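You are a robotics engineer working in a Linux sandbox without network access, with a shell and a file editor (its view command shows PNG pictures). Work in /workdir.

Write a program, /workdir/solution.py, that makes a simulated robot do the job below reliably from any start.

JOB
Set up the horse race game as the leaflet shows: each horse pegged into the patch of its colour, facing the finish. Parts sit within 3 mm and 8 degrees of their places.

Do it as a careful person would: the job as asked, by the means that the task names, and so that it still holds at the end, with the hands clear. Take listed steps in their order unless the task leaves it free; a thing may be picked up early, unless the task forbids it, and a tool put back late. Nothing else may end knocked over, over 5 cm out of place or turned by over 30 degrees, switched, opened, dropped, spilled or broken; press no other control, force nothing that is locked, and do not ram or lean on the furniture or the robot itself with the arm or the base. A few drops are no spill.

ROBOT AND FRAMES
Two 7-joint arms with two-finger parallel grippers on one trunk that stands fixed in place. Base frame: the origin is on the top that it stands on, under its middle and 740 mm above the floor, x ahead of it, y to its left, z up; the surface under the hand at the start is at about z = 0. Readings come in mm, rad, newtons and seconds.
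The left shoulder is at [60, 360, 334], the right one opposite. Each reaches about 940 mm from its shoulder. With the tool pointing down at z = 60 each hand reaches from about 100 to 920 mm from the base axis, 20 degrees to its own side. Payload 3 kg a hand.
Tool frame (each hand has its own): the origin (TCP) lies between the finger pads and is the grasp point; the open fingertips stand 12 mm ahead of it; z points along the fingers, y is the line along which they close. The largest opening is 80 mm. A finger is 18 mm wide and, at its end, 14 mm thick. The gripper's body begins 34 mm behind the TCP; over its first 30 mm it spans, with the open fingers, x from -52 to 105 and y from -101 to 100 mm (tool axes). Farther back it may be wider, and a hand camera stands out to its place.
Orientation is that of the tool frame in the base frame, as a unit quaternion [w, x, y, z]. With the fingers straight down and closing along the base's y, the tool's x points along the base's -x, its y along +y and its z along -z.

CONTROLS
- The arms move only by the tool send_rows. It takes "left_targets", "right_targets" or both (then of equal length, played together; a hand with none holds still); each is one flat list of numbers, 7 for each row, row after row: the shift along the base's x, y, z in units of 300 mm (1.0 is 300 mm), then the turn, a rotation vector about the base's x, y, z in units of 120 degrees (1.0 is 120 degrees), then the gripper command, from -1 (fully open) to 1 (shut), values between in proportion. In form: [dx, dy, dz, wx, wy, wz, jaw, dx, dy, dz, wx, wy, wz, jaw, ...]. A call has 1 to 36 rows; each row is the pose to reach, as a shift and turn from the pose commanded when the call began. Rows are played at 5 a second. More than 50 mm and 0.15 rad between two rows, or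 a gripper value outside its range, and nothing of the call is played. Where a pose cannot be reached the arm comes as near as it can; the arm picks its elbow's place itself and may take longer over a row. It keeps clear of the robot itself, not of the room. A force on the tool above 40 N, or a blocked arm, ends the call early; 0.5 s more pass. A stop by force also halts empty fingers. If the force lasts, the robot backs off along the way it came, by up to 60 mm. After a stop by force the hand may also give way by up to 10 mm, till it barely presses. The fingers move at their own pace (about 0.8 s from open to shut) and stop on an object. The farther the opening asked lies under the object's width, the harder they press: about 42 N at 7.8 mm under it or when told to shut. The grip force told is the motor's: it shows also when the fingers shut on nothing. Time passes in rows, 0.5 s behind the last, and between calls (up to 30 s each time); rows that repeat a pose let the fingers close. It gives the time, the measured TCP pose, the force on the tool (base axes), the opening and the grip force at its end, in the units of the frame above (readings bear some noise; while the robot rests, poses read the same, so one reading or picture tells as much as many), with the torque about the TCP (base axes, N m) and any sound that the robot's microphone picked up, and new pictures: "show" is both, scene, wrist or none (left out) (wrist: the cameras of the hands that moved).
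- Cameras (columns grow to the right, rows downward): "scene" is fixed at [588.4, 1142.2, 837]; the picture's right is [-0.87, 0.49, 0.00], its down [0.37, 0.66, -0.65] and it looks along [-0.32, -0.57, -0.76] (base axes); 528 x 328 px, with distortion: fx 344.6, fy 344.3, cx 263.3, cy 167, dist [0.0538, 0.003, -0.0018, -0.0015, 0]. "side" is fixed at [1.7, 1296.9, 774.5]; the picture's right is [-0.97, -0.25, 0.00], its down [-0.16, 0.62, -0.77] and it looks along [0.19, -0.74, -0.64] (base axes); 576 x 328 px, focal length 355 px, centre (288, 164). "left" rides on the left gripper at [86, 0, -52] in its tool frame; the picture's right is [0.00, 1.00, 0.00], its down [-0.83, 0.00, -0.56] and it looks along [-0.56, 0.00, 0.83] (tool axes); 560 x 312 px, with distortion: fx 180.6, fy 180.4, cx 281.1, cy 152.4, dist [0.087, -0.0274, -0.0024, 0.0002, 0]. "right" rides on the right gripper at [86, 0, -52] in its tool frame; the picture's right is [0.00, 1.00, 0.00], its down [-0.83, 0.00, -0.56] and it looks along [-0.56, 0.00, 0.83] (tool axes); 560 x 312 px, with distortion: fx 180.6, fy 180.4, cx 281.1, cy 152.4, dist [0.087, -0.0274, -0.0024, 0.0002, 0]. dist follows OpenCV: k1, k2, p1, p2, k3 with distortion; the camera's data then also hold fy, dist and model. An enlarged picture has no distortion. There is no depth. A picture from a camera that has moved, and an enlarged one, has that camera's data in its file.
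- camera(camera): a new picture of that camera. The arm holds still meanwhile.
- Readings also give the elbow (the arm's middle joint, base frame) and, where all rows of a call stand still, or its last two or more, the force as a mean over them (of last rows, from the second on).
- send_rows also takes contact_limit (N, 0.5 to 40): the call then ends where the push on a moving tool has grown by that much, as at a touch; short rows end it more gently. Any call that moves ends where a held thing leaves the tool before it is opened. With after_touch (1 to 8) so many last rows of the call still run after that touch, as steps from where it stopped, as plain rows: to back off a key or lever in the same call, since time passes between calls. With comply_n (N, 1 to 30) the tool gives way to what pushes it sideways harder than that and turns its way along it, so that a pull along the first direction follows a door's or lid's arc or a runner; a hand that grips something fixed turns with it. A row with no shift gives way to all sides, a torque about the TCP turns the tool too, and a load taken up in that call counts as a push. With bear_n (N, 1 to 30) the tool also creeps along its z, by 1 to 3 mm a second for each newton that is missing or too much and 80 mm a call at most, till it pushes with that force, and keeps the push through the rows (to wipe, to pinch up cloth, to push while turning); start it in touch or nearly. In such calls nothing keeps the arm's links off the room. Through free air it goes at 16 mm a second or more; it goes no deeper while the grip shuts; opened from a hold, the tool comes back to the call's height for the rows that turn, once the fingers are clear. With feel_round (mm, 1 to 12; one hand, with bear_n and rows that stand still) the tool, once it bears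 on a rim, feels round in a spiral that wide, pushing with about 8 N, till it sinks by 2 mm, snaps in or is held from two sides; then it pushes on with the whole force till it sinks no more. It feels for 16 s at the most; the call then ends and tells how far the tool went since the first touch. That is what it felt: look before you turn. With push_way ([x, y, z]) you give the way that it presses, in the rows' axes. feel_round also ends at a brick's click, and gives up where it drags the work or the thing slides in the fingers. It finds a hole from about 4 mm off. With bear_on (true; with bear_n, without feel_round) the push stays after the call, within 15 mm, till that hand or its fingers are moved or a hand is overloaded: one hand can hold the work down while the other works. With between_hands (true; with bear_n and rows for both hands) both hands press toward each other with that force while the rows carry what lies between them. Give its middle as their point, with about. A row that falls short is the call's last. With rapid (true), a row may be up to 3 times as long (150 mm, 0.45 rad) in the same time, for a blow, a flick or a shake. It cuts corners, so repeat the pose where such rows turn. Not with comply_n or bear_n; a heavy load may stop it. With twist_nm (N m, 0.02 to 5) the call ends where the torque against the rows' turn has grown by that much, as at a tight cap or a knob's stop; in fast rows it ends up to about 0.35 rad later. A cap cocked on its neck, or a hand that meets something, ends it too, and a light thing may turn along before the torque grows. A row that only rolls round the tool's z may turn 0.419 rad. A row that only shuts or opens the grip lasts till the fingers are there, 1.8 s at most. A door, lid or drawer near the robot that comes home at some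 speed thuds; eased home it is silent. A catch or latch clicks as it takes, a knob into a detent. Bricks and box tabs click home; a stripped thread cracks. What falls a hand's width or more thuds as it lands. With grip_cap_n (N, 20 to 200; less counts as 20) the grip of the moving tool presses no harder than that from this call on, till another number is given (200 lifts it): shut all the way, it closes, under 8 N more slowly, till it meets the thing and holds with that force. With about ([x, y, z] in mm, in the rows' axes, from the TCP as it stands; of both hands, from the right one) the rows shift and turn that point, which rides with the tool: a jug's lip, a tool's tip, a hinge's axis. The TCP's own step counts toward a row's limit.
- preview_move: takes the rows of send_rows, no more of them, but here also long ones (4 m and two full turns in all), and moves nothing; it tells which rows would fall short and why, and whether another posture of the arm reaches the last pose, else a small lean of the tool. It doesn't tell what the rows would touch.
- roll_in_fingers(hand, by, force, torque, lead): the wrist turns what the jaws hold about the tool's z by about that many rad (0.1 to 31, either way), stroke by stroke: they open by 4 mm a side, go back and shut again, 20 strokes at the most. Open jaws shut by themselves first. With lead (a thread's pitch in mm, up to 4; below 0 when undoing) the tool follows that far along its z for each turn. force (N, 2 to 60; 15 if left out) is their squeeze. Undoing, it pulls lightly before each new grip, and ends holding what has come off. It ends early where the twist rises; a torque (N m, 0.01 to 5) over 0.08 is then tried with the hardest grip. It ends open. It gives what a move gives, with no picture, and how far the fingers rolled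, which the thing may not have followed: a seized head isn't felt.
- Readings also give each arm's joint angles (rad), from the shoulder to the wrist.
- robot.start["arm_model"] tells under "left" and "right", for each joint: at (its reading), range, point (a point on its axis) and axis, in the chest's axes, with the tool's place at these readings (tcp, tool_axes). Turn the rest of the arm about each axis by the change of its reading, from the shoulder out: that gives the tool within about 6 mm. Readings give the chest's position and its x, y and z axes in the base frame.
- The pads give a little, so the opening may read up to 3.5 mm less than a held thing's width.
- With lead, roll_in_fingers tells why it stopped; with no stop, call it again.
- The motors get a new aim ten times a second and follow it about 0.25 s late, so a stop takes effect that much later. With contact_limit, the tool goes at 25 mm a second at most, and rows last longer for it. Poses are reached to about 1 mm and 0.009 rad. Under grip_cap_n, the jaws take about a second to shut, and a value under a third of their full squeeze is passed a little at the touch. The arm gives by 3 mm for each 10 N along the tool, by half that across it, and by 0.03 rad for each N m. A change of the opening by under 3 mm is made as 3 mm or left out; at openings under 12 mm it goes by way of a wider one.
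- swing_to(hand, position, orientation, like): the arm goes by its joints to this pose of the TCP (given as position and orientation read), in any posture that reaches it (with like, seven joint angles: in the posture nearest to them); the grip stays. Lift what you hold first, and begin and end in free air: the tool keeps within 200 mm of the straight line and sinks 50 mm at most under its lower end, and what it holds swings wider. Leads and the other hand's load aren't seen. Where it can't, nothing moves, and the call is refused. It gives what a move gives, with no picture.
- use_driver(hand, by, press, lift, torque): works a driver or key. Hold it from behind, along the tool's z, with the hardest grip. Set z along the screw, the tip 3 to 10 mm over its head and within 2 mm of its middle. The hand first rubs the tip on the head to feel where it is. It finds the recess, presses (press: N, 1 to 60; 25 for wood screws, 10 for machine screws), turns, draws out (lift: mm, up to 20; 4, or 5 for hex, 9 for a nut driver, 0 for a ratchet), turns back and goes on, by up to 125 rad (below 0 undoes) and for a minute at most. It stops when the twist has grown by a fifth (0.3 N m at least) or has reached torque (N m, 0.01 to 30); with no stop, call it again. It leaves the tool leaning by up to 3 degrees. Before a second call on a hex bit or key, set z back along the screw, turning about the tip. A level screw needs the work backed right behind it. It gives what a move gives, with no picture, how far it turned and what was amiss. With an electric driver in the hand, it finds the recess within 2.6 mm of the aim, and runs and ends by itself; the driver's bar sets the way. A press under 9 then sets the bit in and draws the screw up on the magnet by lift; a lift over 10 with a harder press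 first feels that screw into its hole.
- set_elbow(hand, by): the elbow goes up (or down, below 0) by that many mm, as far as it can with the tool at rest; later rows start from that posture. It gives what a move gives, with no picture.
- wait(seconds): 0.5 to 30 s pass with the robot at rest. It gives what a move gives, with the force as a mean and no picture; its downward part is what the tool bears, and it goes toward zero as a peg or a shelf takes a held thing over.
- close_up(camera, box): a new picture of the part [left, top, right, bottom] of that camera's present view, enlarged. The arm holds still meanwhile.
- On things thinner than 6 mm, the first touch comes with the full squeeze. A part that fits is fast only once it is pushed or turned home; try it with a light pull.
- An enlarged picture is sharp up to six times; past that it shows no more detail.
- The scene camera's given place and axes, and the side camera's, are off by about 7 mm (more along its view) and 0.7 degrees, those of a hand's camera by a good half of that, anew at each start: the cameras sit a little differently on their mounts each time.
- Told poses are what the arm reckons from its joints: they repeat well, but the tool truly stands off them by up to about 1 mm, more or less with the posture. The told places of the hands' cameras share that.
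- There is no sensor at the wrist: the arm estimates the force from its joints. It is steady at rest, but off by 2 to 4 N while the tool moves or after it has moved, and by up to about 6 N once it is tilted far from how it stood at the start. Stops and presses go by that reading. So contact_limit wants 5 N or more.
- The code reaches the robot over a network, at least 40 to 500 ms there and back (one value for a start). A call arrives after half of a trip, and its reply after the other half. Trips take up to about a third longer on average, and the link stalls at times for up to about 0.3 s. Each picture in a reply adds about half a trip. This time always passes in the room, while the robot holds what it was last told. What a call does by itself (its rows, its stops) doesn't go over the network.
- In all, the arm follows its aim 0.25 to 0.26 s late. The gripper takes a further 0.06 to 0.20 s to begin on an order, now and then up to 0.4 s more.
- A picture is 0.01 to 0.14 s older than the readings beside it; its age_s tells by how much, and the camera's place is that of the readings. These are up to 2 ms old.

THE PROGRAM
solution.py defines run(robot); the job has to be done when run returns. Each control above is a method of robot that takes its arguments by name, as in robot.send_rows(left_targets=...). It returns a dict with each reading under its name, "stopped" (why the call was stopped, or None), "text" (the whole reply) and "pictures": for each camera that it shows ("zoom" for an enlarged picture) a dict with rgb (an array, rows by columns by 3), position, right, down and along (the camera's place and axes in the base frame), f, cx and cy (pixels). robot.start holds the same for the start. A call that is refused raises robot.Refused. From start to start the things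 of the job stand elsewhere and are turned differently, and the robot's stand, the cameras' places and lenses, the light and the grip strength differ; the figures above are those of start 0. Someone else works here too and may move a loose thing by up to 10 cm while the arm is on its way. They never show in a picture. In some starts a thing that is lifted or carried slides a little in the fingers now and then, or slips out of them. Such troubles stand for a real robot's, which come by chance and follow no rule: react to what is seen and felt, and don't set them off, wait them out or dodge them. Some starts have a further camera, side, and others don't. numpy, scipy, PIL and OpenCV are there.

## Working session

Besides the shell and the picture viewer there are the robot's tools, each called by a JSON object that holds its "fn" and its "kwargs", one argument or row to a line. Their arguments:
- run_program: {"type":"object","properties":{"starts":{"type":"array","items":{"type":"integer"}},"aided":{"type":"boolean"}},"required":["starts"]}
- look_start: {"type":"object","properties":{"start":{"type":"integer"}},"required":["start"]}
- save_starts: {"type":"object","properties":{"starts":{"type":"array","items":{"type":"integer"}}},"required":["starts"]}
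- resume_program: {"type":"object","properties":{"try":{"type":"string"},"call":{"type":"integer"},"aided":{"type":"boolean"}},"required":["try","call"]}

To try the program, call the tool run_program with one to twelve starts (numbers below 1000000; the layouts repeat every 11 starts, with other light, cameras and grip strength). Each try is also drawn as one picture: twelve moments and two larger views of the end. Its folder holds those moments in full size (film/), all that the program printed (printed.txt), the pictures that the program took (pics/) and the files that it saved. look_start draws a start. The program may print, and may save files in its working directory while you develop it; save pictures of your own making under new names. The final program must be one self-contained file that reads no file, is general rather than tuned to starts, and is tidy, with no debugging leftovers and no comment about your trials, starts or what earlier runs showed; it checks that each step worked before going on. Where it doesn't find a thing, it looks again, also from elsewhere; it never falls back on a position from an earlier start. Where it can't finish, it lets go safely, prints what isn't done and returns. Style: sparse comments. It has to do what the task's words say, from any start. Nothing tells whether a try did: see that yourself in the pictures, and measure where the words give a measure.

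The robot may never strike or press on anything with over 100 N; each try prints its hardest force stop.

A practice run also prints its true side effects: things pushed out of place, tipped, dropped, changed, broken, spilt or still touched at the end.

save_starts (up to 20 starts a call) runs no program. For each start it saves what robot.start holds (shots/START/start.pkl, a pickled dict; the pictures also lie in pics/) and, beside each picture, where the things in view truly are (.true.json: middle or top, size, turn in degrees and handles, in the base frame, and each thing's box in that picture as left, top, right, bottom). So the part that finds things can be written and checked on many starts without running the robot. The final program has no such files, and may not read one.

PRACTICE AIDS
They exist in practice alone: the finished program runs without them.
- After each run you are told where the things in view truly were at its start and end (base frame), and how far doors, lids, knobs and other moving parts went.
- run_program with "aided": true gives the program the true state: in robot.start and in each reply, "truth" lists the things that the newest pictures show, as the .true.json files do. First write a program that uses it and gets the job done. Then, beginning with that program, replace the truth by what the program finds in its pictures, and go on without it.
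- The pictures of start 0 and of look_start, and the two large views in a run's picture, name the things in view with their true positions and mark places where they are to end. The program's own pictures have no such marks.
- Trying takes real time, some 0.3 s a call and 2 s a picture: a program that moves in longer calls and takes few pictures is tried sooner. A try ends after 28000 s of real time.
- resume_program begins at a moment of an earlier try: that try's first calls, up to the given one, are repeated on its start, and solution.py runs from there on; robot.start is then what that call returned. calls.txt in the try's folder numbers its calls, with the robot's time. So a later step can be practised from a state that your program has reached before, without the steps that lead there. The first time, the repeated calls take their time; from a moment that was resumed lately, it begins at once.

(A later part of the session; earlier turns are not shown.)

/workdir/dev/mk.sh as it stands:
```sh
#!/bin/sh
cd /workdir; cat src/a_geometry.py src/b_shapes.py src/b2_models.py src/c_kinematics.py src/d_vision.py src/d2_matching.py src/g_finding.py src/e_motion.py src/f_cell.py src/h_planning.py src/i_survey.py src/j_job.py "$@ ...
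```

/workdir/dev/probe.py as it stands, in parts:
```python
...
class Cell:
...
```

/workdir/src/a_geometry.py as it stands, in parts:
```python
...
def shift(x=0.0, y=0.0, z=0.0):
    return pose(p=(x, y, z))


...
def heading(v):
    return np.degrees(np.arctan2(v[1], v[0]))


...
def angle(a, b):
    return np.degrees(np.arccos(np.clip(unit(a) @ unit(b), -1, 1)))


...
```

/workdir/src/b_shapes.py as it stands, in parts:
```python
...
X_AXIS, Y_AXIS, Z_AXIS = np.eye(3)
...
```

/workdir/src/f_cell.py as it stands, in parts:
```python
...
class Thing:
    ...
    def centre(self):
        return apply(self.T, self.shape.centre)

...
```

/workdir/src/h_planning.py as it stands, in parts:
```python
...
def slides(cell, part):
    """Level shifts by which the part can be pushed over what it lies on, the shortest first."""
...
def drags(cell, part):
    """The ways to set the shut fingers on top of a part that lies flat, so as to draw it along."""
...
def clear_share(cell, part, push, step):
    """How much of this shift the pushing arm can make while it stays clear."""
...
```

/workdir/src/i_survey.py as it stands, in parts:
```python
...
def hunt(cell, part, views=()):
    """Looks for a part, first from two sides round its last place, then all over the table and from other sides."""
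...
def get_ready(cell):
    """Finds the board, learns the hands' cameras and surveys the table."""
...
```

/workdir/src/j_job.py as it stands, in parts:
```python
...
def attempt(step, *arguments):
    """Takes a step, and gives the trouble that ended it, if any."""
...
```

```bash
cd /workdir; cat src/e_motion.py src/f_cell.py
```

```text
# ---------------------------------------------------------------- moving an arm

JOINT_PACE = np.array([1, 1, 1, 1, .7, .7, .5])
TRANSIT_GAP = 14


class Halt(Exception):
    """A step did not work out."""


class Stuck(Halt):
    """There is no step to take."""


class Lost(Stuck):
    """A part is nowhere to be seen."""


class Arm:
    def __init__(self, cell, side):
        self.cell, self.side = cell, side
        self.chain = Chain(cell.robot.start, side)
        self.lens = cell.robot.start["pictures"][side]
        self.cast, self.mount = colour_cast(self.lens["rgb"]), EYE
        self.load = self.hold = self.grasp = None
        self.opening, self.reluctance, self.barred, self.is_gauged = 80.0, 0, [], False
        self.read(cell.robot.start)
        self.rest = self.q

    @property
    def other(self):
        return next(arm for arm in self.cell.arms if arm is not self)

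    @property
    def is_parked(self):
        return self.travel(self.rest) < .2

    def read(self, reply):
        rotation = Rotation.from_quat(np.roll(reply[self.side + "_orientation"], -1))
        self.T = pose(rotation.as_matrix(), reply[self.side + "_position"])
        self.q = np.array(reply[self.side + "_joint angles"], float)
        self.width = reply[self.side + "_grip_width"]
        if self.load:
            self.load.T = self.T @ self.hold

    def take(self, part, hold):
        self.load, self.hold, self.grasp, part.rivals = part, hold, hold, []

    def held(self):
        return Hold(self.hold, self.width + 1, 0)

    def links(self, q=None):
        centres = self.chain.balls(self.chain.frames(self.q if q is None else q))[0]
        return [Ball(centre, radius) for centre, radius in zip(centres, BALLS[:, 4])]

    def hand(self, q=None):
        T = self.T if q is None else self.chain.frames(q)[0, 6]
        return [box.at(T) for box in PALM + fingers(self.width)]

    def body(self):
        return self.links() + self.hand()

    def berth(self, q=None):
        """The arm and the stand as the other arm has to pass them."""
        return STAND + [ball.grown(10) for ball in self.links(q)] + self.hand(q)

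    def outline(self):
        points = hand_points(self.width, fine=False)
        return np.vstack([points, apply(self.hold, self.load.shape.hull)]) if self.load else points

    def gaps(self, q, points, *groups):
        """For each posture its least gap to the arm itself, to what the robot keeps off, and to each group of solids."""
        frames = self.chain.frames(q)
        balls, X, radii = self.chain.balls(frames), apply(frames[:, 6], points), BALLS[:, 4]
        own = [np.linalg.norm(X - balls[:, i, None], axis=-1) - radii[i] for i in range(WRIST - 1)]
        own += [np.linalg.norm(balls[:, WRIST:] - balls[:, i, None], axis=-1) - radii[i] - radii[WRIST:] for i in range(ELBOW)]
        others = [[clearance(solids, X[:, :count]), clearance(solids, balls[:, UPPER_ARM:], 95) - radii[UPPER_ARM:]]
                  for solids, count in [(KEEP_OFF, HAND_COUNT)] + [(solids, None) for solids in groups]]
        return np.column_stack([np.hstack(gaps).min(1) for gaps in [own] + others])

    def room(self, q, points, solids):
        return self.gaps(q, points, solids).min(1)

    def is_free(self, q):
        """Which postures are well up in free air while the other arm rests."""
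        solids = self.cell.solids(self.load) + self.other.berth(self.other.rest) + self.cell.low_air()
        return self.room(q, self.outline(), solids) > TRANSIT_GAP + 6

    def travel(self, q, start=None):
        return np.abs((q - (self.q if start is None else start)) * JOINT_PACE).max(-1)

    def nearest_posture(self, T, like):
        options = self.chain.postures(T[None])[0]
        distance = np.nan_to_num(np.linalg.norm(options - like, axis=1), nan=np.inf)
        return options[distance.argmin()] if distance.min() < 2 else None

    def moved(self, q, up=0, back=0):
        """The posture near q with the tool raised or drawn back, or None."""
        return self.nearest_posture(shift(z=up) @ self.chain.frames(q)[0, 6] @ shift(z=-back), q)

    def folded(self, first, last):
        return np.array([first, -.45, 0, 2.35, 0, 1.24, last])

    def detours(self, goal):
        ends = [self.q, goal, (self.q + goal) / 2]
        raised = [self.moved(q, rise) for q in ends for rise in (45, 110, 200, 320)]
        facing = [heading(self.chain.frames(q)[0, 6, :3, 3] - self.chain.shoulder) for q in ends[:2]]
        folded = [self.folded(np.radians(a) * self.chain.signs[0], q[6]) for a in facing + [0] for q in ends[:2]]
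        eased = [(a + b) / 2 for a, b in zip(ends, (folded[0], folded[3]))]
        return [q for q in raised + folded + eased if q is not None]

    def byways(self, goal):
        """Free postures scattered round both ends of a way and between them."""
        centres = np.repeat([self.q, goal, self.q, goal, (self.q + goal) / 2], 60, 0)
        spread = np.repeat([.12, .12, .35, .35, .5], 60)[:, None] / JOINT_PACE
        q = centres + spread * np.random.default_rng(0).normal(size=centres.shape)
        free = (self.chain.strain(q) < 6) & (self.chain.slack(q).min(1) > .1) & self.is_free(q)
        return [posture for group, keep in zip(np.split(q, 5), np.split(free, 5)) for posture in group[keep][:6]]

    def route(self, goal, between, barred):
        """Those of the postures between through which the goal is reached in free air, or None."""
        groups = [self.cell.solids(self.load), self.other.berth()] + [[layer] for layer in self.cell.low_air()]
        nodes, points = [self.q, goal] + between, self.outline()
        tight = self.gaps(np.array(nodes[:2]), points, *groups) - 1.5
        if tight[1, :4].min() < 0:
            return None

        def passable(i, j):
            if any(self.travel(nodes[i], a) + self.travel(nodes[j], b) < .1 for a, b in barred):
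                return False
            q = np.linspace(nodes[i], nodes[j], int(self.travel(nodes[j], nodes[i]) / .025) + 3)
            need = np.minimum(*(tight[k] + 40 * self.travel(q, nodes[k])[:, None] for k in (0, 1)))
            return (self.gaps(q, points, *groups) >= np.minimum(need, TRANSIT_GAP)).all()

        queue, reached = [(0, 0, (0,))], set()
        while queue:
            _, cost, path = heapq.heappop(queue)
            last = path[-1]
            if last in reached or (last and not passable(path[-2], last)):
                continue
            if last == 1:
                return [nodes[i] for i in path[1:]]
            reached.add(last)
            for i in set(range(len(nodes))) - reached:
                further = cost + .6 + self.travel(nodes[i], nodes[last])
                heapq.heappush(queue, (further + self.travel(nodes[i], goal), further, path + (i,)))
        return None

    def legs(self, start, end):
        """Splits a swing so that the tool keeps near the straight line in each leg."""
        track = self.chain.frames(np.linspace(start, end, 9))[:, 6, :3, 3]
        bow = np.linalg.norm(track - np.linspace(track[0], track[-1], 9), axis=1).max()
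        if bow < 130 and track[:, 2].min() > min(track[0, 2], track[-1, 2]) - 30:
            return [end]
        return self.legs(start, (start + end) / 2) + self.legs((start + end) / 2, end)

    def trace(self, q):
        """Rows along the track that the tool takes in a swing."""
        track = self.chain.frames(np.linspace(self.q, q, 200))[:, 6]
        steps = np.array([untwist(step) for step in inv(track[:-1]) @ track[1:]])
        length = np.cumsum(np.maximum(np.linalg.norm(steps[:, :3], axis=1) / 36, np.linalg.norm(steps[:, 3:], axis=1) / .11))
        marks = np.linspace(0, length[-1], int(length[-1]) + 2)[1:37]
        return self.rows(track[1:][np.searchsorted(length, marks - 1e-9)])

    def swing(self, q):
        """Goes to a posture by the joints, or by rows where the robot won't swing; False if it will do neither."""
        T = self.chain.frames(q)[0, 6]
        try:
            reply = self.cell.call("swing_to", hand=self.side, position=T[:3, 3].tolist(), like=q.tolist(),
                                   orientation=np.roll(Rotation.from_matrix(T[:3, :3]).as_quat(), 1).tolist())
        except self.cell.robot.Refused:
            rows = self.trace(q)
            if not self.reaches(rows):
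                return False
            reply = self.cell.call("send_rows", **rows)
        self.check(reply)
        return True

    def follow(self, path):
        """Swings through postures till the arm has strayed from them; gives a stretch that was refused, if any."""
        for goal in path:
            start = self.q
            for q in self.legs(start, goal):
                if not self.swing(q):
                    return [(start, goal), (self.q, goal)]
                if self.travel(q) > .2:
                    return []
        return []

    def go(self, goal):
        """Brings the arm to a posture, or one with the same tool pose, through free air; False if there is no way."""
        barred, T = [], self.chain.frames(goal)[0, 6]
        for _ in range(7):
            between = self.detours(goal)
            path = self.route(goal, between, barred) or self.route(goal, between + self.byways(goal), barred)
            if not path or len(barred) > 6:
                break
            barred += self.follow(path)
            if np.abs(apply(self.T, PALM_CORNERS) - apply(T, PALM_CORNERS)).max() < 8:
                return True
        return False

    def rows(self, poses):
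        moves = (poses[:, :3, 3] - self.T[:3, 3]) / 300
        spins = Rotation.from_matrix(poses[:, :3, :3] @ self.T[:3, :3].T).as_rotvec() / np.radians(120)
        return {self.side + "_targets": np.c_[moves, spins, np.full(len(poses), 1 - self.opening / 40)].ravel().tolist()}

    def line(self, goals, step):
        poses = [self.T]
        for goal in goals:
            start, change = poses[-1], untwist(inv(poses[-1]) @ goal)
            count = int(max(np.linalg.norm(change[:3]) / step, np.linalg.norm(change[3:]) / .1)) + 1
            poses += [start @ twist(change * k / count) for k in range(1, count + 1)]
        return self.rows(np.array(poses[1:37]))

    def reaches(self, rows):
        return "fall short" not in self.cell.robot.preview_move(**rows)["text"]

    def slide(self, *goals, step=25, **options):
        """Moves the tool in straight lines; True if it was stopped on the way."""
        reply = self.cell.call("send_rows", **self.line(goals, step), **options)
        self.check(reply, may_stop=True)
        return bool(reply["stopped"])

    def feel_down(self):
        """Bears down lightly and feels round for a hole."""
        rows = self.rows(np.array([self.T] * 2))
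        self.check(self.cell.call("send_rows", **rows, bear_n=10, feel_round=3, push_way=[0, 0, -1]), may_stop=True)

    def rise(self, height):
        self.slide(shift(z=min(height, 12)) @ self.T, shift(z=height) @ self.T)

    def grip(self, opening):
        self.opening = float(opening)
        self.cell.call("send_rows", **{self.side + "_targets": [0] * 6 + [1 - self.opening / 40]})

    def check(self, reply, may_stop=False):
        if self.load and self.width < 3:
            part, self.load = self.load, None
            part.known = False
            raise Halt(f"the {part.name} slipped out")
        if reply["stopped"] and not may_stop:
            raise Halt(f"the {self.side} arm was stopped")

    def choose_rest(self):
        """Folded, and turned as far outwards as the room allows."""
        outward = np.sign(self.chain.shoulder[1]) * self.chain.signs[0]
        options = np.array([self.folded(outward * a, -.8) for a in np.radians([-20, 0, 20, 45, 70, 90])])
        free = self.room(options, hand_points(80, fine=False), self.cell.bounds()) > 20
        self.rest = options[np.flatnonzero(free).max(initial=0)]

    def park(self):
        return self.is_parked or self.go(self.rest)

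    def approach(self, q, up=0, back=0):
        """Goes to above or behind a posture, which is barred from then on if there is no way right up to it."""
        goal = self.moved(q, up, back)
        if goal is None or not self.go(goal) or not self.reaches(self.line(self.chain.frames(q)[:, 6], 25)):
            self.barred.append(q)
            raise Halt(f"the {self.side} arm has no way there")

    def free_postures(self, poses, before, things, robot):
        """For each tool pose the easiest posture that is clear there and at the pose before it, and its cost."""
        options, earlier = self.chain.postures(poses), self.chain.postures(before)
        strain, hand = np.maximum(self.chain.strain(options), self.chain.strain(earlier)), hand_points(20, fine=False)
        strain[self.travel(options, earlier) > .7] = np.inf
        for barred in self.barred:
            strain[self.travel(options, barred) < .2] = np.inf
            strain[np.linalg.norm((poses - self.chain.frames(barred)[0, 6])[:, :3, 3], axis=1) < 80] += 2.5
        q, cost = options[:, 0].copy(), np.full(len(poses), np.inf)
        for choice in strain.argsort(1).T[[0, 3, 7, 12]]:
            rows = np.flatnonzero(strain[np.arange(len(poses)), choice] < np.minimum(cost, 14))
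            if len(rows):
                there, above = options[rows, choice[rows]], earlier[rows, choice[rows]]
                gap = np.min([self.room(there, hand[:0], things), self.room(there, hand, robot), self.room(above, hand, things + robot)], 0)
                trial = strain[rows, choice[rows]] + 2 * crowding(gap * .4, 1.6)
                better = rows[trial < cost[rows]]
                q[better], cost[better] = options[better, choice[better]], trial[trial < cost[rows]]
        return q, cost

    def best_postures(self, poses):
        """For each tool pose the easiest posture and its cost."""
        q = self.chain.postures(poses)
        cost = self.chain.strain(q) + .35 * np.nan_to_num(self.travel(q))
        return q[np.arange(len(q)), cost.argmin(1)], cost.min(1)

    def look(self, points, zoom=None):
        """A picture of the hand's camera that takes in these points."""
        d = apply(inv(self.T @ CAMERA @ self.mount), points)
        ray = d[:, :2] / np.maximum(d[:, 2:], 1)
        ray *= 1 + .06 * dot(ray, ray).clip(0, 1.5)[:, None]
        uv = ray * self.lens["f"] + [self.lens["cx"], self.lens["cy"]]
        view = View(self.cell.photograph(self.side, uv.min(0) - 4, uv.max(0) + 4, zoom), self.cast, self.mount)
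        view.blockers = [box.at(view.tool) for box in PALM[:3] + fingers(self.width)] + self.links()[:WRIST] + self.other.body() + STAND
        return view


# ---------------------------------------------------------------- the table and what is on it

NEXT_GAME = 425


class Thing:
    def __init__(self, name, shape, colour):
        self.name, self.shape, self.colour = name, shape, colour
        self.T, self.known, self.is_sure = None, False, True
        self.rivals, self.not_at, self.doubts, self.shoves = [], [], 0, 0
        self.colours = np.where(shape.colours == "own", colour, shape.colours)
        self.shades = sorted(set(self.colours) - {""})
        self.palette = np.where(self.colours == "", -1, np.searchsorted(self.shades, self.colours))

    @property
    def centre(self):
        return apply(self.T, self.shape.centre)

    def solids(self):
        return [] if self.T is None else [box.at(self.T) for box in self.shape.boxes]


class Cell:
    def __init__(self, robot):
        self.robot = robot
        self.arms = [Arm(self, side) for side in ("left", "right")]
        self.board, self.leaflet = Thing("board", BOARD, "wood"), Thing("leaflet", LEAFLET, "wood")
        self.blocks = [Thing("block", shape, "wood") for shape in BLOCKS]
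        self.parts = ([Thing(f"{colour} horse", HORSE, colour) for colour in PATCHES]
                      + [Thing("fence", FENCE, "white") for _ in range(4)] + [Thing("cup", CUP, "gold")]
                      + [Thing("post", POST, "red") for _ in range(2)] + [Thing("beam", BEAM, "red")])
        self.surveyed = False

    def call(self, control, **arguments):
        reply = getattr(self.robot, control)(**arguments)
        if "left_position" in reply:
            for arm in self.arms:
                arm.read(reply)
        return reply

    def bounds(self):
        """Room that the arms keep out of: the walls, the next game, and where nothing has been looked at yet."""
        wall = self.board.T[1, 3] + 1020 if self.board.known else max(510, self.robot.start["left_position"][1] + 140)
        out = [Box((715, -2000, 0), (900, 2000, 1200)), Box((-500, wall, 0), (900, 2000, 1200))]
        if self.board.T is None:
            return out + [Box((-100, -2000, 0), (800, 2000, 280))]
        x, y = self.board.T[:2, 3]
        out += [Box((440, -2000, 0), (900, y - 620, 285)), Box((160, -2000, 0), (900, y - 620, 130)),
                Box((160, -2000, 0), (900, y - 470, 35))]
        if self.leaflet.T is None:
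            out.append(Box((x + 140, y - 300, 0), (900, y + 300, 275)))
        return out if self.surveyed else out + [Box((-100, -2000, 0), (900, 2000, 115))]

    def low_air(self):
        """Layers that a swing leaves as soon as it can: over the whole table, and a thicker one over the next game."""
        layers = [Box((-100, -2000, 0), (900, 2000, 40))]
        return layers if self.board.T is None else layers + [Box((-100, -2000, 0), (900, self.board.T[1, 3] - NEXT_GAME, 150))]

    def floors(self):
        return [solid for thing in [self.board] + self.blocks for solid in thing.solids()]

    def fixtures(self):
        return self.bounds() + self.leaflet.solids()

    def part_solids(self, but=None):
        return [solid for part in self.parts if part is not but for solid in part.solids()]

    def solids(self, but=None):
        return [TABLE] + self.floors() + self.fixtures() + self.part_solids(but)

    def obstructions(self, part):
        return self.floors() + self.leaflet.solids()[:1] + self.part_solids(part)

    def holder(self, part):
        return next((arm for arm in self.arms if arm.load is part), None)

    def sits_in(self, part, name, slot):
        return part.name == name and part.known and not self.holder(part) and part.shape.offset(part.T, self.board.T @ slot) < 3

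    def is_seated(self, part):
        return any(self.sits_in(part, *step) for step in SLOTS)

    def loose(self):
        return [part for part in self.parts if part.known and not self.holder(part) and not self.is_seated(part)]

    def is_filled(self, name, slot):
        return any(self.sits_in(part, name, slot) for part in self.parts)

    def unfilled(self):
        return [(name, slot) for name, slot in SLOTS if not self.is_filled(name, slot)]

    def stands_on(self, part, floor):
        return part.T is not None and not self.holder(part) and floor.solids()[0].distance(part.centre * [1, 1, 0]) < 2

    def move_floor(self, floor, T):
        """Sets the pose of the board or a block, and takes along what stands on it."""
        if floor.T is not None:
            T = max(T @ floor.shape.symmetries, key=lambda option: option[:3, 0] @ floor.T[:3, 0])
            for part in self.parts:
                if self.stands_on(part, floor):
                    part.T = T @ inv(floor.T) @ part.T
        floor.T, floor.known = T, True

    def photograph(self, camera, lo, hi, zoom=None):
        """The part lo to hi of a camera's view, in one enlargement or, at a given zoom, pieced together from several."""
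        full = np.array(self.robot.start["pictures"][camera]["rgb"].shape[1::-1], float)
        lo, hi = np.clip(lo, 0, full - 20), np.clip(hi, 20, full)
        size = full / max(zoom or 1, min(6, (full / (hi - lo)).min()))
        counts = np.ceil((hi - lo - size - 1) / (size - 8)).clip(0).astype(int) + 1
        starts = [np.linspace(a, b - s, n) if n > 1 else [np.clip((a + b - s) / 2, 0, f - s)]
                  for a, b, s, n, f in zip(lo, hi, size, counts, full)]
        tiles = [self.call("close_up", camera=camera, box=[*corner.tolist(), *(corner + size).tolist()])["pictures"]["zoom"]
                 for corner in lattice(*starts)]
        if len(tiles) == 1:
            return tiles[0]
        f = tiles[0]["f"]
        corners = np.array([(np.array([[0, 0], full - 1]) - [t["cx"], t["cy"]]) * f / t["f"] for t in tiles])
        grid = corners.reshape(*counts, 2, 2)
        origin = np.array([grid[0, :, 0, 0].max(), grid[:, 0, 0, 1].max()])
        extent = np.array([grid[-1, :, 1, 0].min(), grid[:, -1, 1, 1].min()]) - origin
        canvas = np.zeros((int(extent[1]), int(extent[0]), 4), np.float32)
        for tile, corner in zip(tiles, corners[:, 0] - origin):
            layer = np.dstack([tile["rgb"], np.ones(tile["rgb"].shape[:2])]).astype(np.float32)
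            layer = cv2.warpAffine(layer, np.c_[np.eye(2) * f / tile["f"], corner], canvas.shape[1::-1])
            shared, filled = (layer[..., 3] > .999) & (canvas[..., 3] > .999), layer[..., 3] > .999
            if shared.sum() > 200:
                layer[..., :3] *= np.median((canvas[shared, :3] + 1) / (layer[shared, :3] + 1), 0)
            canvas[filled] = layer[filled]
        canvas = canvas[..., :3].clip(0, 255).astype(np.uint8)
        return dict(tiles[0], rgb=canvas, cx=-origin[0], cy=-origin[1])
```

```bash
cd /workdir; cat src/i_survey.py; cat dev/wrap.py
```

```text
# ---------------------------------------------------------------- looking round

Outlook = namedtuple("Outlook", "arm q cost shown")
SURE, BORNE_OUT, OUTLOOK_HEIGHT = .6, .42, 325
BOARD_DRIFT, SEAT_SLACK = 8, (2, 2, 1, .5, .5, 1)


def outlooks(cell, spots, earlier):
    """Postures high over the table, each with the spots that it shows well and from a side not yet taken."""
    lo, hi = spots.min(0), spots.max(0)
    more = max(0, 200 - (hi[1] - lo[1]) / 2)
    poses = np.array([shift(x, y, OUTLOOK_HEIGHT) @ turn("z", bearing) @ DOWNWARD @ turn("y", tilt) for x, y, bearing, tilt in
                      lattice((200, 330, 460), span(lo[1] - more, hi[1] + more, 130), np.arange(0, 360, 45), (0, -14))])
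    taken, found = [unit(view.eye - spots) * view.shows(spots)[:, None] for view in earlier], []
    for arm in cell.arms:
        q, cost = arm.best_postures(poses)
        easy = np.flatnonzero(cost < 4)
        for i in easy[arm.is_free(q[easy])] if len(easy) else ():
            camera = poses[i] @ CAMERA
            d, ray = apply(inv(camera), spots), camera[:3, 3] - spots
            shown = (np.abs(d[:, 0]) < .98 * d[:, 2]) & (d[:, 1] > -.66 * d[:, 2]) & (d[:, 1] < .12 * d[:, 2]) & (dot(ray, ray) < 580 ** 2)
            for side in taken:
                shown &= dot(side, unit(ray)) < .9
            shown[shown] = ~hidden(STAND + cell.leaflet.solids()[:1], spots[shown], camera[:3, 3])
            found.append(Outlook(arm, q[i], cost[i] + arm.reluctance, shown))
    return found


def tour(cell, spots, earlier=(), most=7):
    """Pictures from above that together show the spots."""
    options, wanted, views = outlooks(cell, spots, earlier), np.ones(len(spots), bool), []
    while options and len(views) < most:
        options.sort(key=lambda option: (option.shown & wanted).sum() / (8 + option.cost - option.arm.other.is_parked))
        arm, q, _, shown = options.pop()
        new = spots[shown & wanted]
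        if len(new) <= len(spots) / 150:
            break
        if arm.other.park() and arm.go(q):
            views.append(arm.look(np.vstack(new[:, None] + lattice((-45, 45), (-45, 45), (-15, 40))), 3))
            wanted &= ~(shown & views[-1].shows(spots))
    return views


def spots_round(cell, centre, reach):
    """Places on the table, within reach of a centre along x and y, where a part may be."""
    lo, hi = np.maximum(centre[:2] - reach, [20, -2000]), np.minimum(centre[:2] + reach, [630, 2000])
    spots = lattice(span(lo[0], hi[0], 25), span(lo[1], hi[1], 25), (15,))
    return spots[(clearance(STAND, spots) > 20) & (clearance(cell.leaflet.solids(), spots) > 13)]


def table_spots(cell):
    return spots_round(cell, cell.board.centre + [0, 20, 0], np.array([400, 490]))


def glimpse_board(cell):
    """The likeliest pose of the board by the fixed cameras."""
    best = Find(0, None)
    for camera in sorted({"scene", "side"} & set(cell.robot.start["pictures"])):
        if best.score < SURE + .15:
            picture = cell.photograph(camera, np.zeros(2), np.full(2, 1000.))
            view = View(picture, colour_cast(picture["rgb"]), blockers=STAND + [solid for arm in cell.arms for solid in arm.body()])
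            best = max([best] + search(cell.board, [Plan(view, (0, -900), (750, 900), 4)], spots=4), key=lambda find: find.score)
    return best


def find_board(cell):
    """Finds the board with a hand's camera, first near where it is thought to be."""
    views = []
    for reach, most in ((170, 1), (260, 3), (600, 5)):
        centre = cell.board.centre
        views += tour(cell, spots_round(cell, centre, reach), views, most)
        plans = [Plan(view, (0, centre[1] - reach - 200), (750, centre[1] + reach + 200), 4) for view in views]
        for score, T in distinct(BOARD, search(cell.board, plans, blockers=cell.part_solids(), spots=4), 30, 2):
            if score < SURE:
                T, score = lock_on_board(max(plans, key=lambda plan: plan.worth(T[:3, 3], BOARD.size / 3)).view, T)
            if score > SURE:
                return cell.move_floor(cell.board, levelled(T, BOARD_HEIGHT))
    raise Halt("the board was not found")


def confirm_board(cell, view):
    """Sets a picture right by the board in it, or finds the board anew if it isn't where it had been."""
    board, support = refine(BOARD, cell.board.T, [view], on_level(BOARD, cell.board.T), most=900, blockers=cell.part_solids())
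    if support > BORNE_OUT and BOARD.offset(board, cell.board.T) < BOARD_DRIFT:
        view.remount(inv(view.told) @ cell.board.T @ inv(board) @ view.T)
    else:
        find_board(cell)


def tool_pose_to_see(target, distance, elevation, bearing):
    """The tool pose that has the target a little above the middle of the picture."""
    return (shift(*target) @ turn("z", bearing) @ turn("y", elevation) @ shift(-distance)
            @ turn("y", -52) @ DOWNWARD @ shift(*-CAMERA[:3, 3]))


def align_camera(arm, count, give):
    """Learns how the hand's camera sits from pictures of the board, taken from several sides."""
    cell, views, taken = arm.cell, [], []
    near = np.clip(apply(inv(cell.board.T), arm.chain.shoulder)[0], -70, 70)
    distances, elevations, bearings = lattice((230, 290, 380), (38, 50, 65, 80), np.arange(0, 360, 20)).T
    arm.other.park()
    for along, across in ((1, 0), (.2, 0), (1, 30), (.6, -30))[:count]:
        target = apply(cell.board.T, np.array([near * along, across, 0]))
        q, cost = arm.best_postures(np.array([tool_pose_to_see(target, *way) for way in zip(distances, elevations, bearings)]))
        cost += 2 * (distances > 300) + 1.5 * (elevations < 45) + sum(3 * np.cos(np.radians(bearings - old)).clip(0) ** 2 for old in taken)
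        for i in np.argsort(cost)[:25]:
            if cost[i] < 10 and arm.is_free(q[i])[0] and arm.go(q[i]):
                taken.append(bearings[i])
                views.append(arm.look(target + lattice((-1, 1), (-1, 1), (0,)) * distances[i] / 4))
                break
    result = calibrate(views, cell.board.T, give)
    if result:
        arm.mount, cell.board.T = result
    return bool(result)


def is_doubtful(thing, plans, blockers):
    """Whether the pictures show the place of a thing well, but not the thing."""
    if max(plan.worth(thing.centre, thing.shape.size / 3) for plan in plans) < .6:
        return False
    find = judge(thing, thing.T, plans, blockers)
    return find.score < SURE - .1 or thing.shape.offset(find.T, thing.T) > 6


def check_seat(cell, part, seat, views):
    """Whether the pictures show the part down in this seat or standing on its rims; if so, its pose is noted."""
    shape, reach, blockers = part.shape, PEG_REACH[part.shape], cell.obstructions(part)
    shares = [view.shows(apply(seat, shape.skin[::20]), blockers).mean() for view in views]
    views = [view for view, share in zip(views, shares) if share > max(.15, .7 * max(shares))]
    leans = [shift(z=PEG / 2) @ turn("y", np.degrees(np.arcsin(side * PEG / (2 * reach)))) for side in (1, -1) if reach]
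    fits = [refine(shape, seat @ guess, views, SEAT_SLACK, seat, blockers=blockers) for guess in [EYE, shift(z=PEG)] + leans]
    T, support = max(fits, key=lambda fit: fit[1])
    if fits[0][1] > max(BORNE_OUT, support - .06) and shape.offset(fits[0][0], seat) < 4 + shape.size / 100:
        part.T = seat
    elif support > BORNE_OUT + .05 * (1 + part.doubts):
        part.T = T
    else:
        return False
    part.rivals = []
    return True


def find_fixtures(cell, views):
    shares = [view.shows(apply(cell.board.T, BOARD.skin[::50])).mean() for view in views]
    if cell.surveyed and max(shares, default=0) > .35:
        confirm_board(cell, views[np.argmax(shares)])
    x, y = cell.board.centre[:2]
    if cell.leaflet.T is None:
        finds = search(cell.leaflet, [Plan(view, (x + 140, y - 400), (720, y + 400), 4) for view in views], spots=3)
        cell.leaflet.T = finds[0].T if finds and finds[0].score > .45 else None
    sheet = cell.leaflet.solids()[:1]
    blockers = sheet + cell.part_solids()
    plans = [Plan(view, (-60, y - 520), (720, y + 600), 4, sheet, [cell.board]) for view in views]
    for block in cell.blocks:
        if not block.known or is_doubtful(block, plans, blockers):
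            finds = search(block, plans, blockers=blockers, spots=3)
            if finds and finds[0].score > .45:
                cell.move_floor(block, finds[0].T)


def unclaimed(cell, part, finds):
    """Those finds that are not some known part, with less credit for unlikely ones, the best first."""
    taken, kept = [solid for other in cell.parts if other.known for solid in other.solids()], []
    for score, T in finds:
        refuted = any(np.linalg.norm(apply(T, part.shape.centre) - spot) < 15 for spot in part.not_at)
        on_rims = T[2, 2] > .99 and T[2, 3] > BLOCK_HEIGHT + PEG / 2
        outside = T[0, 3] > 675 or (T[1, 3] < cell.board.T[1, 3] - NEXT_GAME and part.shape is not BEAM)
        if (clearance(taken, apply(T, part.shape.skin[::7])) < .5).mean() < .15:
            kept.append(Find(score - .2 * refuted - .15 * outside - .04 * on_rims, T))
    return ranked(kept)


def tumbled_finds(part, seeds, plans, floors, blockers):
    poses = [find.T for seed in distinct(part.shape, seeds, part.shape.size, 2)
             for find in tumble(part, apply(seed.T, part.shape.centre), plans, floors)]
    return [Find(score - .1, T) for score, T in (judge(part, T, plans, blockers, 12) for T in poses)]


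def take_stock(cell, views, wanted=None):
    """Checks what is known against the pictures, and searches them for whatever is missing; less will do for a wanted part."""
    find_fixtures(cell, views)
    y, floors, sheet = cell.board.centre[1], cell.floors(), cell.leaflet.solids()[:1]
    known, searched = [cell.board], {}
    plans = [Plan(view, (-60, y - 560), (720, y + 620), 2, sheet, known) for view in views]
    for part in cell.parts:
        if part.known and not cell.holder(part) and not cell.is_seated(part):
            part.known = not is_doubtful(part, plans, floors + sheet)
    for name, slot in cell.unfilled() if cell.surveyed else ():
        lost = [part for part in cell.parts if part.name == name and not part.known]
        if lost and not any(part.known and part.shape.offset(part.T, cell.board.T @ slot) < 15 for part in cell.parts):
            lost[0].known = check_seat(cell, lost[0], cell.board.T @ slot, views)
    known += [part for part in cell.parts if part.known]
    for part in [part for part in cell.parts[::-1] if not part.known]:
        if part.name not in searched:
            spots = {FENCE: 20, POST: 8}.get(part.shape, 10 if part.colour == "black" else 4)
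            searched[part.name] = search(part, plans, floors, floors + sheet, spots)
        finds = unclaimed(cell, part, searched[part.name])
        if cell.surveyed and finds and finds[0].score < .9:
            finds = ranked(finds + unclaimed(cell, part, tumbled_finds(part, finds, plans, floors, floors + sheet)))
        if finds and finds[0].score > SURE - .13 * (part is wanted):
            near = [find for find in finds if find.score > finds[0].score - .15 and part.shape.offset(find.T, finds[0].T) < 70]
            part.T, *part.rivals = [find.T for find in distinct(part.shape, near, 6, 4)]
            part.known, part.is_sure = True, finds[0].score > SURE
            known.append(part)


def hunt(cell, part, views=()):
    """Looks for a part, first from two sides round its last place, then all over the table and from other sides."""
    last, rounds = part.T, [[table_spots(cell)]] * 2
    if last is not None:
        rounds.insert(0, [spots_round(cell, part.centre, reach) for reach in (125, 90)])
    part.T, part.known = None, False
    for post in cell.parts:
        if part.shape is BEAM and post.shape is POST and cell.is_seated(post):
            post.known = False
    for left, regions in zip(range(len(rounds))[::-1], rounds):
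        for spots in regions:
            views = [*tour(cell, spots, views), *views]
        take_stock(cell, views, None if left else part)
        if part.known:
            return
        if last is not None:
            part.not_at.append(apply(last, part.shape.centre))
    raise Lost(f"the {part.name} was not found")


def get_ready(cell):
    """Finds the board, learns the hands' cameras and surveys the table."""
    glimpse = glimpse_board(cell)
    for arm in cell.arms:
        if arm.T[2, 3] < OUTLOOK_HEIGHT:
            arm.rise(OUTLOOK_HEIGHT + 10 - arm.T[2, 3])
    for arm in cell.arms:
        arm.choose_rest()
        arm.park()
    if glimpse.score < SURE:
        glimpse = max(glimpse, glimpse_board(cell), key=lambda find: find.score)
    if glimpse.T is None:
        raise Halt("the board was not found")
    cell.board.T = glimpse.T
    for _ in range(3):
        find_board(cell)
        for arm in cell.arms:
            arm.choose_rest()
        near, far = sorted(cell.arms, key=lambda arm: abs(arm.chain.shoulder[1] - cell.board.centre[1]))
        if align_camera(near, 4, 30):
            break
    else:
        raise Halt("the board could not be measured")
    far.reluctance = 0 if align_camera(far, 3, .5) else 4
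    views = []
    for _ in range(2):
        if cell.leaflet.T is None or not all(thing.known for thing in cell.blocks + cell.parts):
            views += tour(cell, table_spots(cell), views)
            take_stock(cell, views)
    cell.surveyed = True


# DEV
import pickle,time,sys,io,traceback
np.set_printoptions(precision=1,suppress=True,linewidth=220)
def _show(way):
    if not way[1]: return 'NO WAY'
    o=f'{way[0]:.1f}'
    for st in way[1]:
        if isinstance(st,Station):
            if st.T is None: continue
            o+=f' [{st.arm.side[0]} c{st.cost:.1f} tilt{angle(st.T[:3,2],-Z_AXIS):.0f} roll{np.degrees(np.arcsin(st.T[2,1])):.0f} at{inv(st.hold.T)[:3,3].round()} w{st.hold.width:.0f}+{st.opening-st.hold.width:.0f}{"" if st.closing is EYE else " HINGE"}]'
        else: o+=f' <meet {st.giver.chain.frames(st.giving)[0,6,:3,3].round()} w{st.hold.width:.0f}>'
    return o
_K=np.array([1,1,1,57.3,57.3,57.3])
class _Rec:
    def __init__(s,robot,log):
        s.robot,s.start,s.Refused,s.log,s.n,s.t=robot,robot.start,robot.Refused,log,0,0
        s.out=open('rec.pkl','wb'); pickle.dump(robot.start,s.out); s.truth=[]
    def __getattr__(s,name):
        def f(**k):
            s.n+=1
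            if s.n>1800: s.log('CALL CAP'); raise RuntimeError('call cap')
            try: r=getattr(s.robot,name)(**k)
            except s.Refused as e:
                pickle.dump((name,k,str(e)),s.out); s.log('  REFUSED',name,k.get('hand'),np.array(k.get('position',0)),str(e)[:160]); raise
            q=dict(r); q['pictures']={c:dict(p,rgb=cv2.imencode('.png',p['rgb'])[1].tobytes()) for c,p in r.get('pictures',{}).items()}
            pickle.dump((name,k,q),s.out); s.out.flush(); s.t=r.get('t',s.t); s.truth=r.get('truth') or s.truth
            if name=='send_rows' and r['stopped']:
                sd='left' if 'left_targets' in k else 'right'
                s.log('   rows',sd[0],len(k[sd+'_targets'])//7,np.array(r[sd+'_position']),'F',np.array(r[sd+'_force']),'w',r[sd+'_grip_width'],str(r['stopped']).split('):')[-1][:50])
            if name=='swing_to' and r['stopped']: s.log('   SWING STOPPED',r['text'][:300])
            for line in r.get('text','').split('\n'):
                if 'sound' in line.lower() or 'heard' in line.lower(): s.log('   SOUND',line[:200])
            return r
        return f
def _snapper(G,R,path):
    """dumps cell states at each advance and stock-taking"""
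    import pickle
    out=open(path,'wb'); V=G['View']; init=V.__init__; seen={}
    def init2(s,picture,cast=1,mount=G['EYE'],blockers=()):
        init(s,picture,cast,mount,blockers); s.args=(picture,cast)
    V.__init__=init2
    def solid(b): return ('box',b.T,b.half) if hasattr(b,'half') else ('ball',b.centre,b.extent)
    def state(c):
        things=[c.board,c.leaflet]+c.blocks+c.parts
        return dict(n=R.n,surveyed=c.surveyed,truth=R.truth,things=[(t.T,t.known,t.not_at) for t in things],
                    arms=[dict({k:getattr(a,k) for k in('T','q','width','mount','hold','grasp','opening','reluctance','barred','rest')},load=c.parts.index(a.load) if a.load else None) for a in c.arms])
    def view(v):
        if getattr(v,'key',None) is None:
            v.key=len(seen); seen[v.key]=1; p,cast=v.args
            pickle.dump(('view',v.key,dict(p,rgb=G['cv2'].imencode('.png',p['rgb'])[1].tobytes()),cast,G['inv'](v.told)@v.T,[solid(b) for b in v.blockers]),out)
        return v.key
    adv,stock=G['advance'],G['take_stock']
    def advance(c,name,slot,*a):
        pickle.dump(('advance',state(c),name,slot),out); out.flush(); return adv(c,name,slot,*a)
    def take_stock(c,views,*a,**k):
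        pickle.dump(('stock',state(c),[view(v) for v in views]),out); out.flush(); return stock(c,views,*a,**k)
    G['advance'],G['take_stock']=advance,take_stock
_run=run
def run(robot):
    G=globals(); file=open('log.txt','w'); t0=time.process_time()
    def log(*a): print(f'{R.n:4d} {R.t:6.1f} {time.process_time()-t0:4.0f}',*a,file=file,flush=True)
    R=_Rec(robot,log); depth=[]; sup=[]; held=[]; G['LOG']=log; _snapper(G,R,'snap.pkl')
    def tr(name,centre):
        ts=[t for t in R.truth if name in t['name']]
        if not ts: return ''
        t=min(ts,key=lambda t:np.linalg.norm(centre-t['centre'])); return f"| true {np.array(t['centre'])-centre} yaw {t['yaw']} tilt {t.get('tilt')}"
    def hook(name,before=None,after=None):
        f=G[name]
        def g(*a,**k):
            if before: before(*a,**k)
            depth.append(name)
            try: r=f(*a,**k)
            except Halt as e:
                if len(depth)<3: log('HALT in',name,e)
                raise
            finally: depth.pop()
            if after: after(r,*a,**k)
            return r
        G[name]=g
    names={HORSE:'horse',FENCE:'fence',CUP:'cup',POST:'post',BEAM:'beam',BOARD:'board'}
    def refined(r,shape,T,views,*a,**k):
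        sup.append(r[1])
        if depth and depth[-1] in('inspect','aim','hand_over','review'):
            v=views[0]; ax=v.tool if depth[-1]=='gauge' else EYE; C=apply(r[0],shape.centre)
            d=np.r_[(C-apply(T,shape.centre))@ax[:3,:3],untwist(r[0]@inv(T))[3:]@ax[:3,:3]*57.3]
            log('    fit',depth[-1],names[shape],f'{r[1]:.2f}',d,f'yaw {heading(r[0][:3,0]):.1f} tilt {angle(r[0][:3,2],Z_AXIS):.1f}',tr(names[shape],C))
    hook('refine',None,refined)
    hook('glimpse_board',None,lambda r,c:log('glimpse',round(r.score,2),r.T is not None and (r.T[:2,3],round(heading(r.T[:3,0])))))
    hook('find_board',None,lambda r,c:log('board',c.board.T[:3,3],round(heading(c.board.T[:3,0]),1)))
    hook('align_camera',None,lambda r,a,*_:log('align',a.side,r,untwist(a.mount)*_K,a.cell.board.T[:3,3],round(heading(a.cell.board.T[:3,0]),1)))
    hook('tour',None,lambda r,*a,**k:log('tour',[v.eye for v in r]))
    hook('search',None,lambda r,th,*a,**k:log('   search',th.name,[(round(float(f.score),2),*apply(f.T,th.shape.centre).round().astype(int).tolist()) for f in r[:5]]))
    hook('tumbled_finds',None,lambda r,th,*a,**k:log('   tumbled',th.name,[(round(float(f.score),2),*apply(f.T,th.shape.centre).round().astype(int).tolist(),round(angle(f.T[:3,2],Z_AXIS))) for f in ranked(r)[:4]]))
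    hook('is_doubtful',None,lambda r,th,*a:r and log('   doubtful',th.name))
    hook('take_stock',None,lambda r,c,v,*a:log('stock; missing',[p.name for p in c.parts+c.blocks if not p.known],c.leaflet.T is not None))
    hook('hunt',lambda c,p,*a:log('HUNT',p.name),lambda r,c,p,*a:log(' found',p.name,p.centre,f'tilt {angle(p.T[:3,2],Z_AXIS):.0f}',len(p.rivals),tr(p.name,p.centre)))
    hook('plan',None,lambda r,c,p,g:log(' plan',p.name,p.centre,_show(r)))
    hook('fill',lambda c,n,s:log('=== ',n,s[:3,3]))
    for n in('pick','hand_over','place'): hook(n,(lambda n:lambda *a:log(' ',n))(n))
    for n in('inspect','aim'): hook(n)
    hook('close_on',None,lambda r,a,h:log('   closed',r,a.width,h.width))
    hook('insert',None,lambda r,a,t,*_:log('   INSERT',r,round(height_over(a,t),1),(a.T-t)[:3,3]))
    def gauged(r,a,v,**k):
        d=a.hold@inv(a.grasp); C=a.load.centre
        log('    gauge',' '.join(f'{s:.2f}' for s in sup[:8]),f'n{len(sup)} {max(sup):.2f}','SLID' if a.grasp is not held[0] else '',(a.hold-held[0])[:3,3],(untwist(a.hold@inv(held[0]))*_K)[3:],f'tilt {angle(a.load.T[:3,2],Z_AXIS):.1f}',tr(names[a.load.shape],C))
    def gauging(a,v,**k): sup.clear(); held[:]=[a.grasp]
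    hook('gauge',gauging,gauged)
    hook('check_seat',lambda *a:sup.clear(),lambda r,c,p,seat,v:log('    seat',p.name,r,p.T is seat,' '.join(f'{s:.2f}' for s in sup),tr(names[p.shape],apply(seat,p.shape.centre))))
    hook('review',lambda c:log('REVIEW')); hook('set_aside',lambda *a:log('SET ASIDE'))
    hook('make_room',lambda c,p,g:log('MAKE ROOM',p.name,p.centre))
    hook('shove',lambda c,p,s:log('SHOVE',p.name,p.centre,s.arm.side,f'tilt {angle(s.T[:3,2],-Z_AXIS):.0f}',s.T[:3,3],s.closing[:3,3]),lambda r,c,p,s:log('  shoved to',p.centre,tr(p.name,p.centre)))
    _run(R); log('end')
```

```bash
cd /workdir; cat > dev/dragtest.py <<'E'


def _run(robot):
    cell = Cell(robot); get_ready(cell)
    flat = sorted(cell.parts, key=lambda p: p.centre[2])[:3]; LOG('parts', [(p.name, p.centre) for p in flat])
    part = flat[0]
    for tilt in (0, 20, 45, 30, 10):
        ds = drags(cell, part); LOG(len(ds))
        opts = [w for w in slides(cell, part) if 40 < np.linalg.norm(w) < 50]
        rng = np.random.default_rng(tilt); st = None
        for k in rng.permutation(len(opts))[:12]:
            way = opts[k]
            st = next((s for s in sorted(ds, key=lambda s: abs(angle(s.T[:3, 2], -Z_AXIS) - tilt) // 3)[:25] if clear_share(cell, part, s, way) == 1), None)
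            if st: break
        if not st: LOG('none', tilt); continue
        before = part.centre; attempt(shove, cell, part, st._replace(closing=shift(*way))); hunt(cell, part)
        LOG('MOVED', tilt, way, part.centre - before, heading(part.T[:3, 0]))
E
sh dev/mk.sh dev/wrap.py dev/dragtest.py; python -c "import solution"; grep -n "parts\|part " runs/035_start5/log.txt | head
```

```text
23:  72  111.5   60 part purple horse [182.7 678.7   6.3]
```

{"fn": "run_program", "kwargs": {
  "starts": [5]
}}

```text
start 5: the program ran to its end; ended at 314 s after 165 calls; force stops 2, the hardest at 41 N; side effects: none; picture: runs/036_start5/film.png
truly, at the start (base frame, mm): race track board middle [343.0, 383.0, 11.0], turned -89.0 degrees; red horse middle [83.0, 662.0, 25.0], turned -25.0 degrees; blue horse middle [512.0, 700.0, 25.0], turned 83.0 degrees; yellow horse middle [460.0, 629.0, 25.0], turned 163.0 degrees; purple horse middle [182.0, 675.0, 6.0], turned 164.0 degrees; orange horse middle [63.0, 496.0, 25.0], turned -127.0 degrees; black horse middle [353.0, 827.0, 25.0], turned -46.0 degrees; white fence middle [216.0, 72.0, 30.0], turned 125.0 degrees; white fence middle [270.0, 102.0, 30.0], turned -90.0 degrees; white fence middle [328.0, 179.0, 20.0], turned -179.0 degrees; white fence middle [360.0, 102.0, 30.0], turned -90.0 degrees; striped post middle [415.0, 150.0, 58.0], turned -90.0 degrees; striped post middle [415.0, 102.0, 58.0], turned -90.0 degrees; little gold cup middle [519.0, 115.0, 25.0], turned -154.0 degrees; finish beam middle [271.0, -6.0, 13.0], turned -89.0 degrees; horse block middle [325.0, 680.0, 10.0], turned -90.0 degrees
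truly, at the end (base frame, mm): race track board middle [343.0, 383.0, 11.0], turned -89.0 degrees; red horse middle [83.0, 662.0, 25.0], turned -25.0 degrees; blue horse middle [512.0, 700.0, 25.0], turned 83.0 degrees; yellow horse middle [460.0, 629.0, 25.0], turned 163.0 degrees; purple horse middle [165.0, 746.0, 6.0], turned 164.0 degrees; orange horse middle [63.0, 496.0, 25.0], turned -127.0 degrees; black horse middle [353.0, 827.0, 25.0], turned -46.0 degrees; white fence middle [216.0, 72.0, 30.0], turned 125.0 degrees; white fence middle [270.0, 102.0, 30.0], turned -90.0 degrees; white fence middle [328.0, 179.0, 20.0], turned -179.0 degrees; white fence middle [360.0, 102.0, 30.0], turned -90.0 degrees; striped post middle [415.0, 150.0, 58.0], turned -90.0 degrees; striped post middle [415.0, 102.0, 58.0], turned -90.0 degrees; little gold cup middle [519.0, 115.0, 25.0], turned -154.0 degrees; finish beam middle [271.0, -6.0, 13.0], turned -89.0 degrees; horse block middle [325.0, 680.0, 10.0], turned -90.0 degrees
```

```bash
cd /workdir; grep -v "search\|tumbled\|tour" runs/036_start5/log.txt | cut -c1-230 | tail -60
```

```text
   1    0.0    4 glimpse 0.93 (array([333.5, 387.4]), -88)
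  12   20.5    7 board [343.1 382.5  22. ] -88.9
  20   38.2   10 align left True [-0.6 -0.1 -8.6  0.1 -0.1 -0.1] [343.5 384.6  21.9] -89.0
  32   69.3   14 align right True [ 2.6  0.6  3.3  0.4 -0.3  0.3] [343.3 383.4  22. ] -89.0
  72  113.7   66 stock; missing [] True
  72  113.7   66 parts [('purple horse', array([182.3, 679.4,   6.3])), ('beam', array([270.1,  -5.7,  13. ])), ('fence', array([327.5, 179.8,  20. ]))]
  72  113.7   68 1231
  72  113.7   75 SHOVE purple horse [182.3 679.4   6.3] left tilt 0 [182.8 691.6  25.4] [ 3.4 47.9  0. ]
  76  154.7   75     fit inspect horse 0.69 [-0.3 -2.9 -0.2 -0.  -0.  -0.7] yaw 163.1 tilt 93.0 
  77  159.2   75    rows l 4 [181.  688.   25.4] F [-0.5 -0.5  1.4] w 0.0  the force on the tool changed by as much as was a
  78  162.0   75    rows l 3 [183.6 724.7  25.7] F [-1.2  0.6 -1. ] w 0.0  the force on the tool passed its limit at 40 N (t
  79  163.4   75   shoved to [184.9 716.1   6.3] 
  79  163.4   75 HUNT purple horse
  91  174.3   76     seat purple horse False False 0.00 0.00 0.00 0.00 
  91  174.3   78 stock; missing [] True
  91  174.3   78  found purple horse [183.4 710.1   6.3] tilt 93 0 
  91  174.3   78 MOVED 0 [ 3.4 47.9  0. ] [ 1.1 30.8  0. ] 163.3315566229377
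  91  174.3   80 1264
  91  174.3   87 SHOVE purple horse [183.4 710.1   6.3] left tilt 20 [171.6 698.7  25.1] [-37.3  30.2   0. ]
  95  190.7   87     fit inspect horse 0.75 [ 0.3 -1.5 -0.4 -0.  -0.  -0.2] yaw 163.1 tilt 93.0 
  96  195.3   87    rows l 4 [171.8 697.1  25.2] F [ 0.1 -1.3  1.6] w 0.0  the force on the tool changed by as much as was a
  98  199.7   87   shoved to [147.1 740.3   6.3] 
  98  199.7   87 HUNT purple horse
 108  206.4   88     seat purple horse False False 0.00 0.00 0.00 0.00 
 108  206.4   89 stock; missing [] True
 108  206.4   89  found purple horse [152.1 736.9   6.3] tilt 93 0 
 108  206.4   89 MOVED 20 [-37.3  30.2   0. ] [-31.3  26.7  -0. ] 163.49706991959917
 108  206.4   91 1444
 108  206.4   98 SHOVE purple horse [152.1 736.9   6.3] left tilt 45 [142.5 731.4  25.6] [-23.3 -42.    0. ]
 112  222.7   98     fit inspect horse 0.68 [ 0.2 -1.8  0.   0.  -0.  -0.2] yaw 163.3 tilt 93.0 
 113  227.2   98    rows l 4 [142.8 729.4  25.5] F [-0.5 -0.3 -0.7] w 0.0  the force on the tool changed by as much as was a
 115  231.6   98   shoved to [129.6 696.3   6.3] 
 115  231.6   98 HUNT purple horse
 127  243.1   99     seat purple horse False False 0.00 0.00 0.00 0.00 
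 127  243.1  100 stock; missing [] True
 127  243.1  100  found purple horse [135.7 707.7   6.3] tilt 93 0 
 127  243.1  100 MOVED 45 [-23.3 -42.    0. ] [-16.4 -29.2   0. ] 163.52930251208718
 127  243.1  102 1365
 127  243.1  109 SHOVE purple horse [135.7 707.7   6.3] left tilt 30 [124.6 698.7  25.6] [-17.2  44.8   0. ]
 131  262.4  109     fit inspect horse 0.83 [ 0.8 -2.4  0.  -0.  -0.  -0.2] yaw 163.3 tilt 93.0 
 132  267.0  109    rows l 4 [125.6 695.4  25.9] F [-0.6 -1.5  1. ] w 0.0  the force on the tool changed by as much as was a
 134  271.4  109   shoved to [119.  751.6   6.3] 
 134  271.4  109 HUNT purple horse
 146  281.3  110     seat purple horse False False 0.00 0.00 0.00 0.00 
 146  281.3  111 stock; missing [] True
 146  281.3  111  found purple horse [121.8 748.9   6.3] tilt 93 0 
 146  281.3  111 MOVED 30 [-17.2  44.8   0. ] [-13.8  41.2  -0. ] 164.172920986149
 146  281.3  113 1461
 146  281.3  120 SHOVE purple horse [121.8 748.9   6.3] left tilt 10 [109.5 735.   24.1] [48.   0.8  0. ]
 150  295.0  120     fit inspect horse 0.78 [-0.6 -2.6 -0.3 -0.  -0.  -0.1] yaw 164.0 tilt 93.0 
 151  299.5  120    rows l 4 [109.  731.9  24.4] F [-1.  -1.9 -0.4] w 0.0  the force on the tool passed its limit at 41 N (t
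 153  303.9  120   shoved to [169.2 749.9   6.3] 
 153  303.9  120 HUNT purple horse
 165  313.8  121     seat purple horse False False 0.00 0.00 0.00 0.00 
 165  313.8  122 stock; missing [] True
 165  313.8  122  found purple horse [164.5 748.2   6.3] tilt 93 0 
 165  313.8  122 MOVED 10 [48.   0.8  0. ] [42.7 -0.7  0. ] 164.0665002062107
 165  313.8  122 end
```

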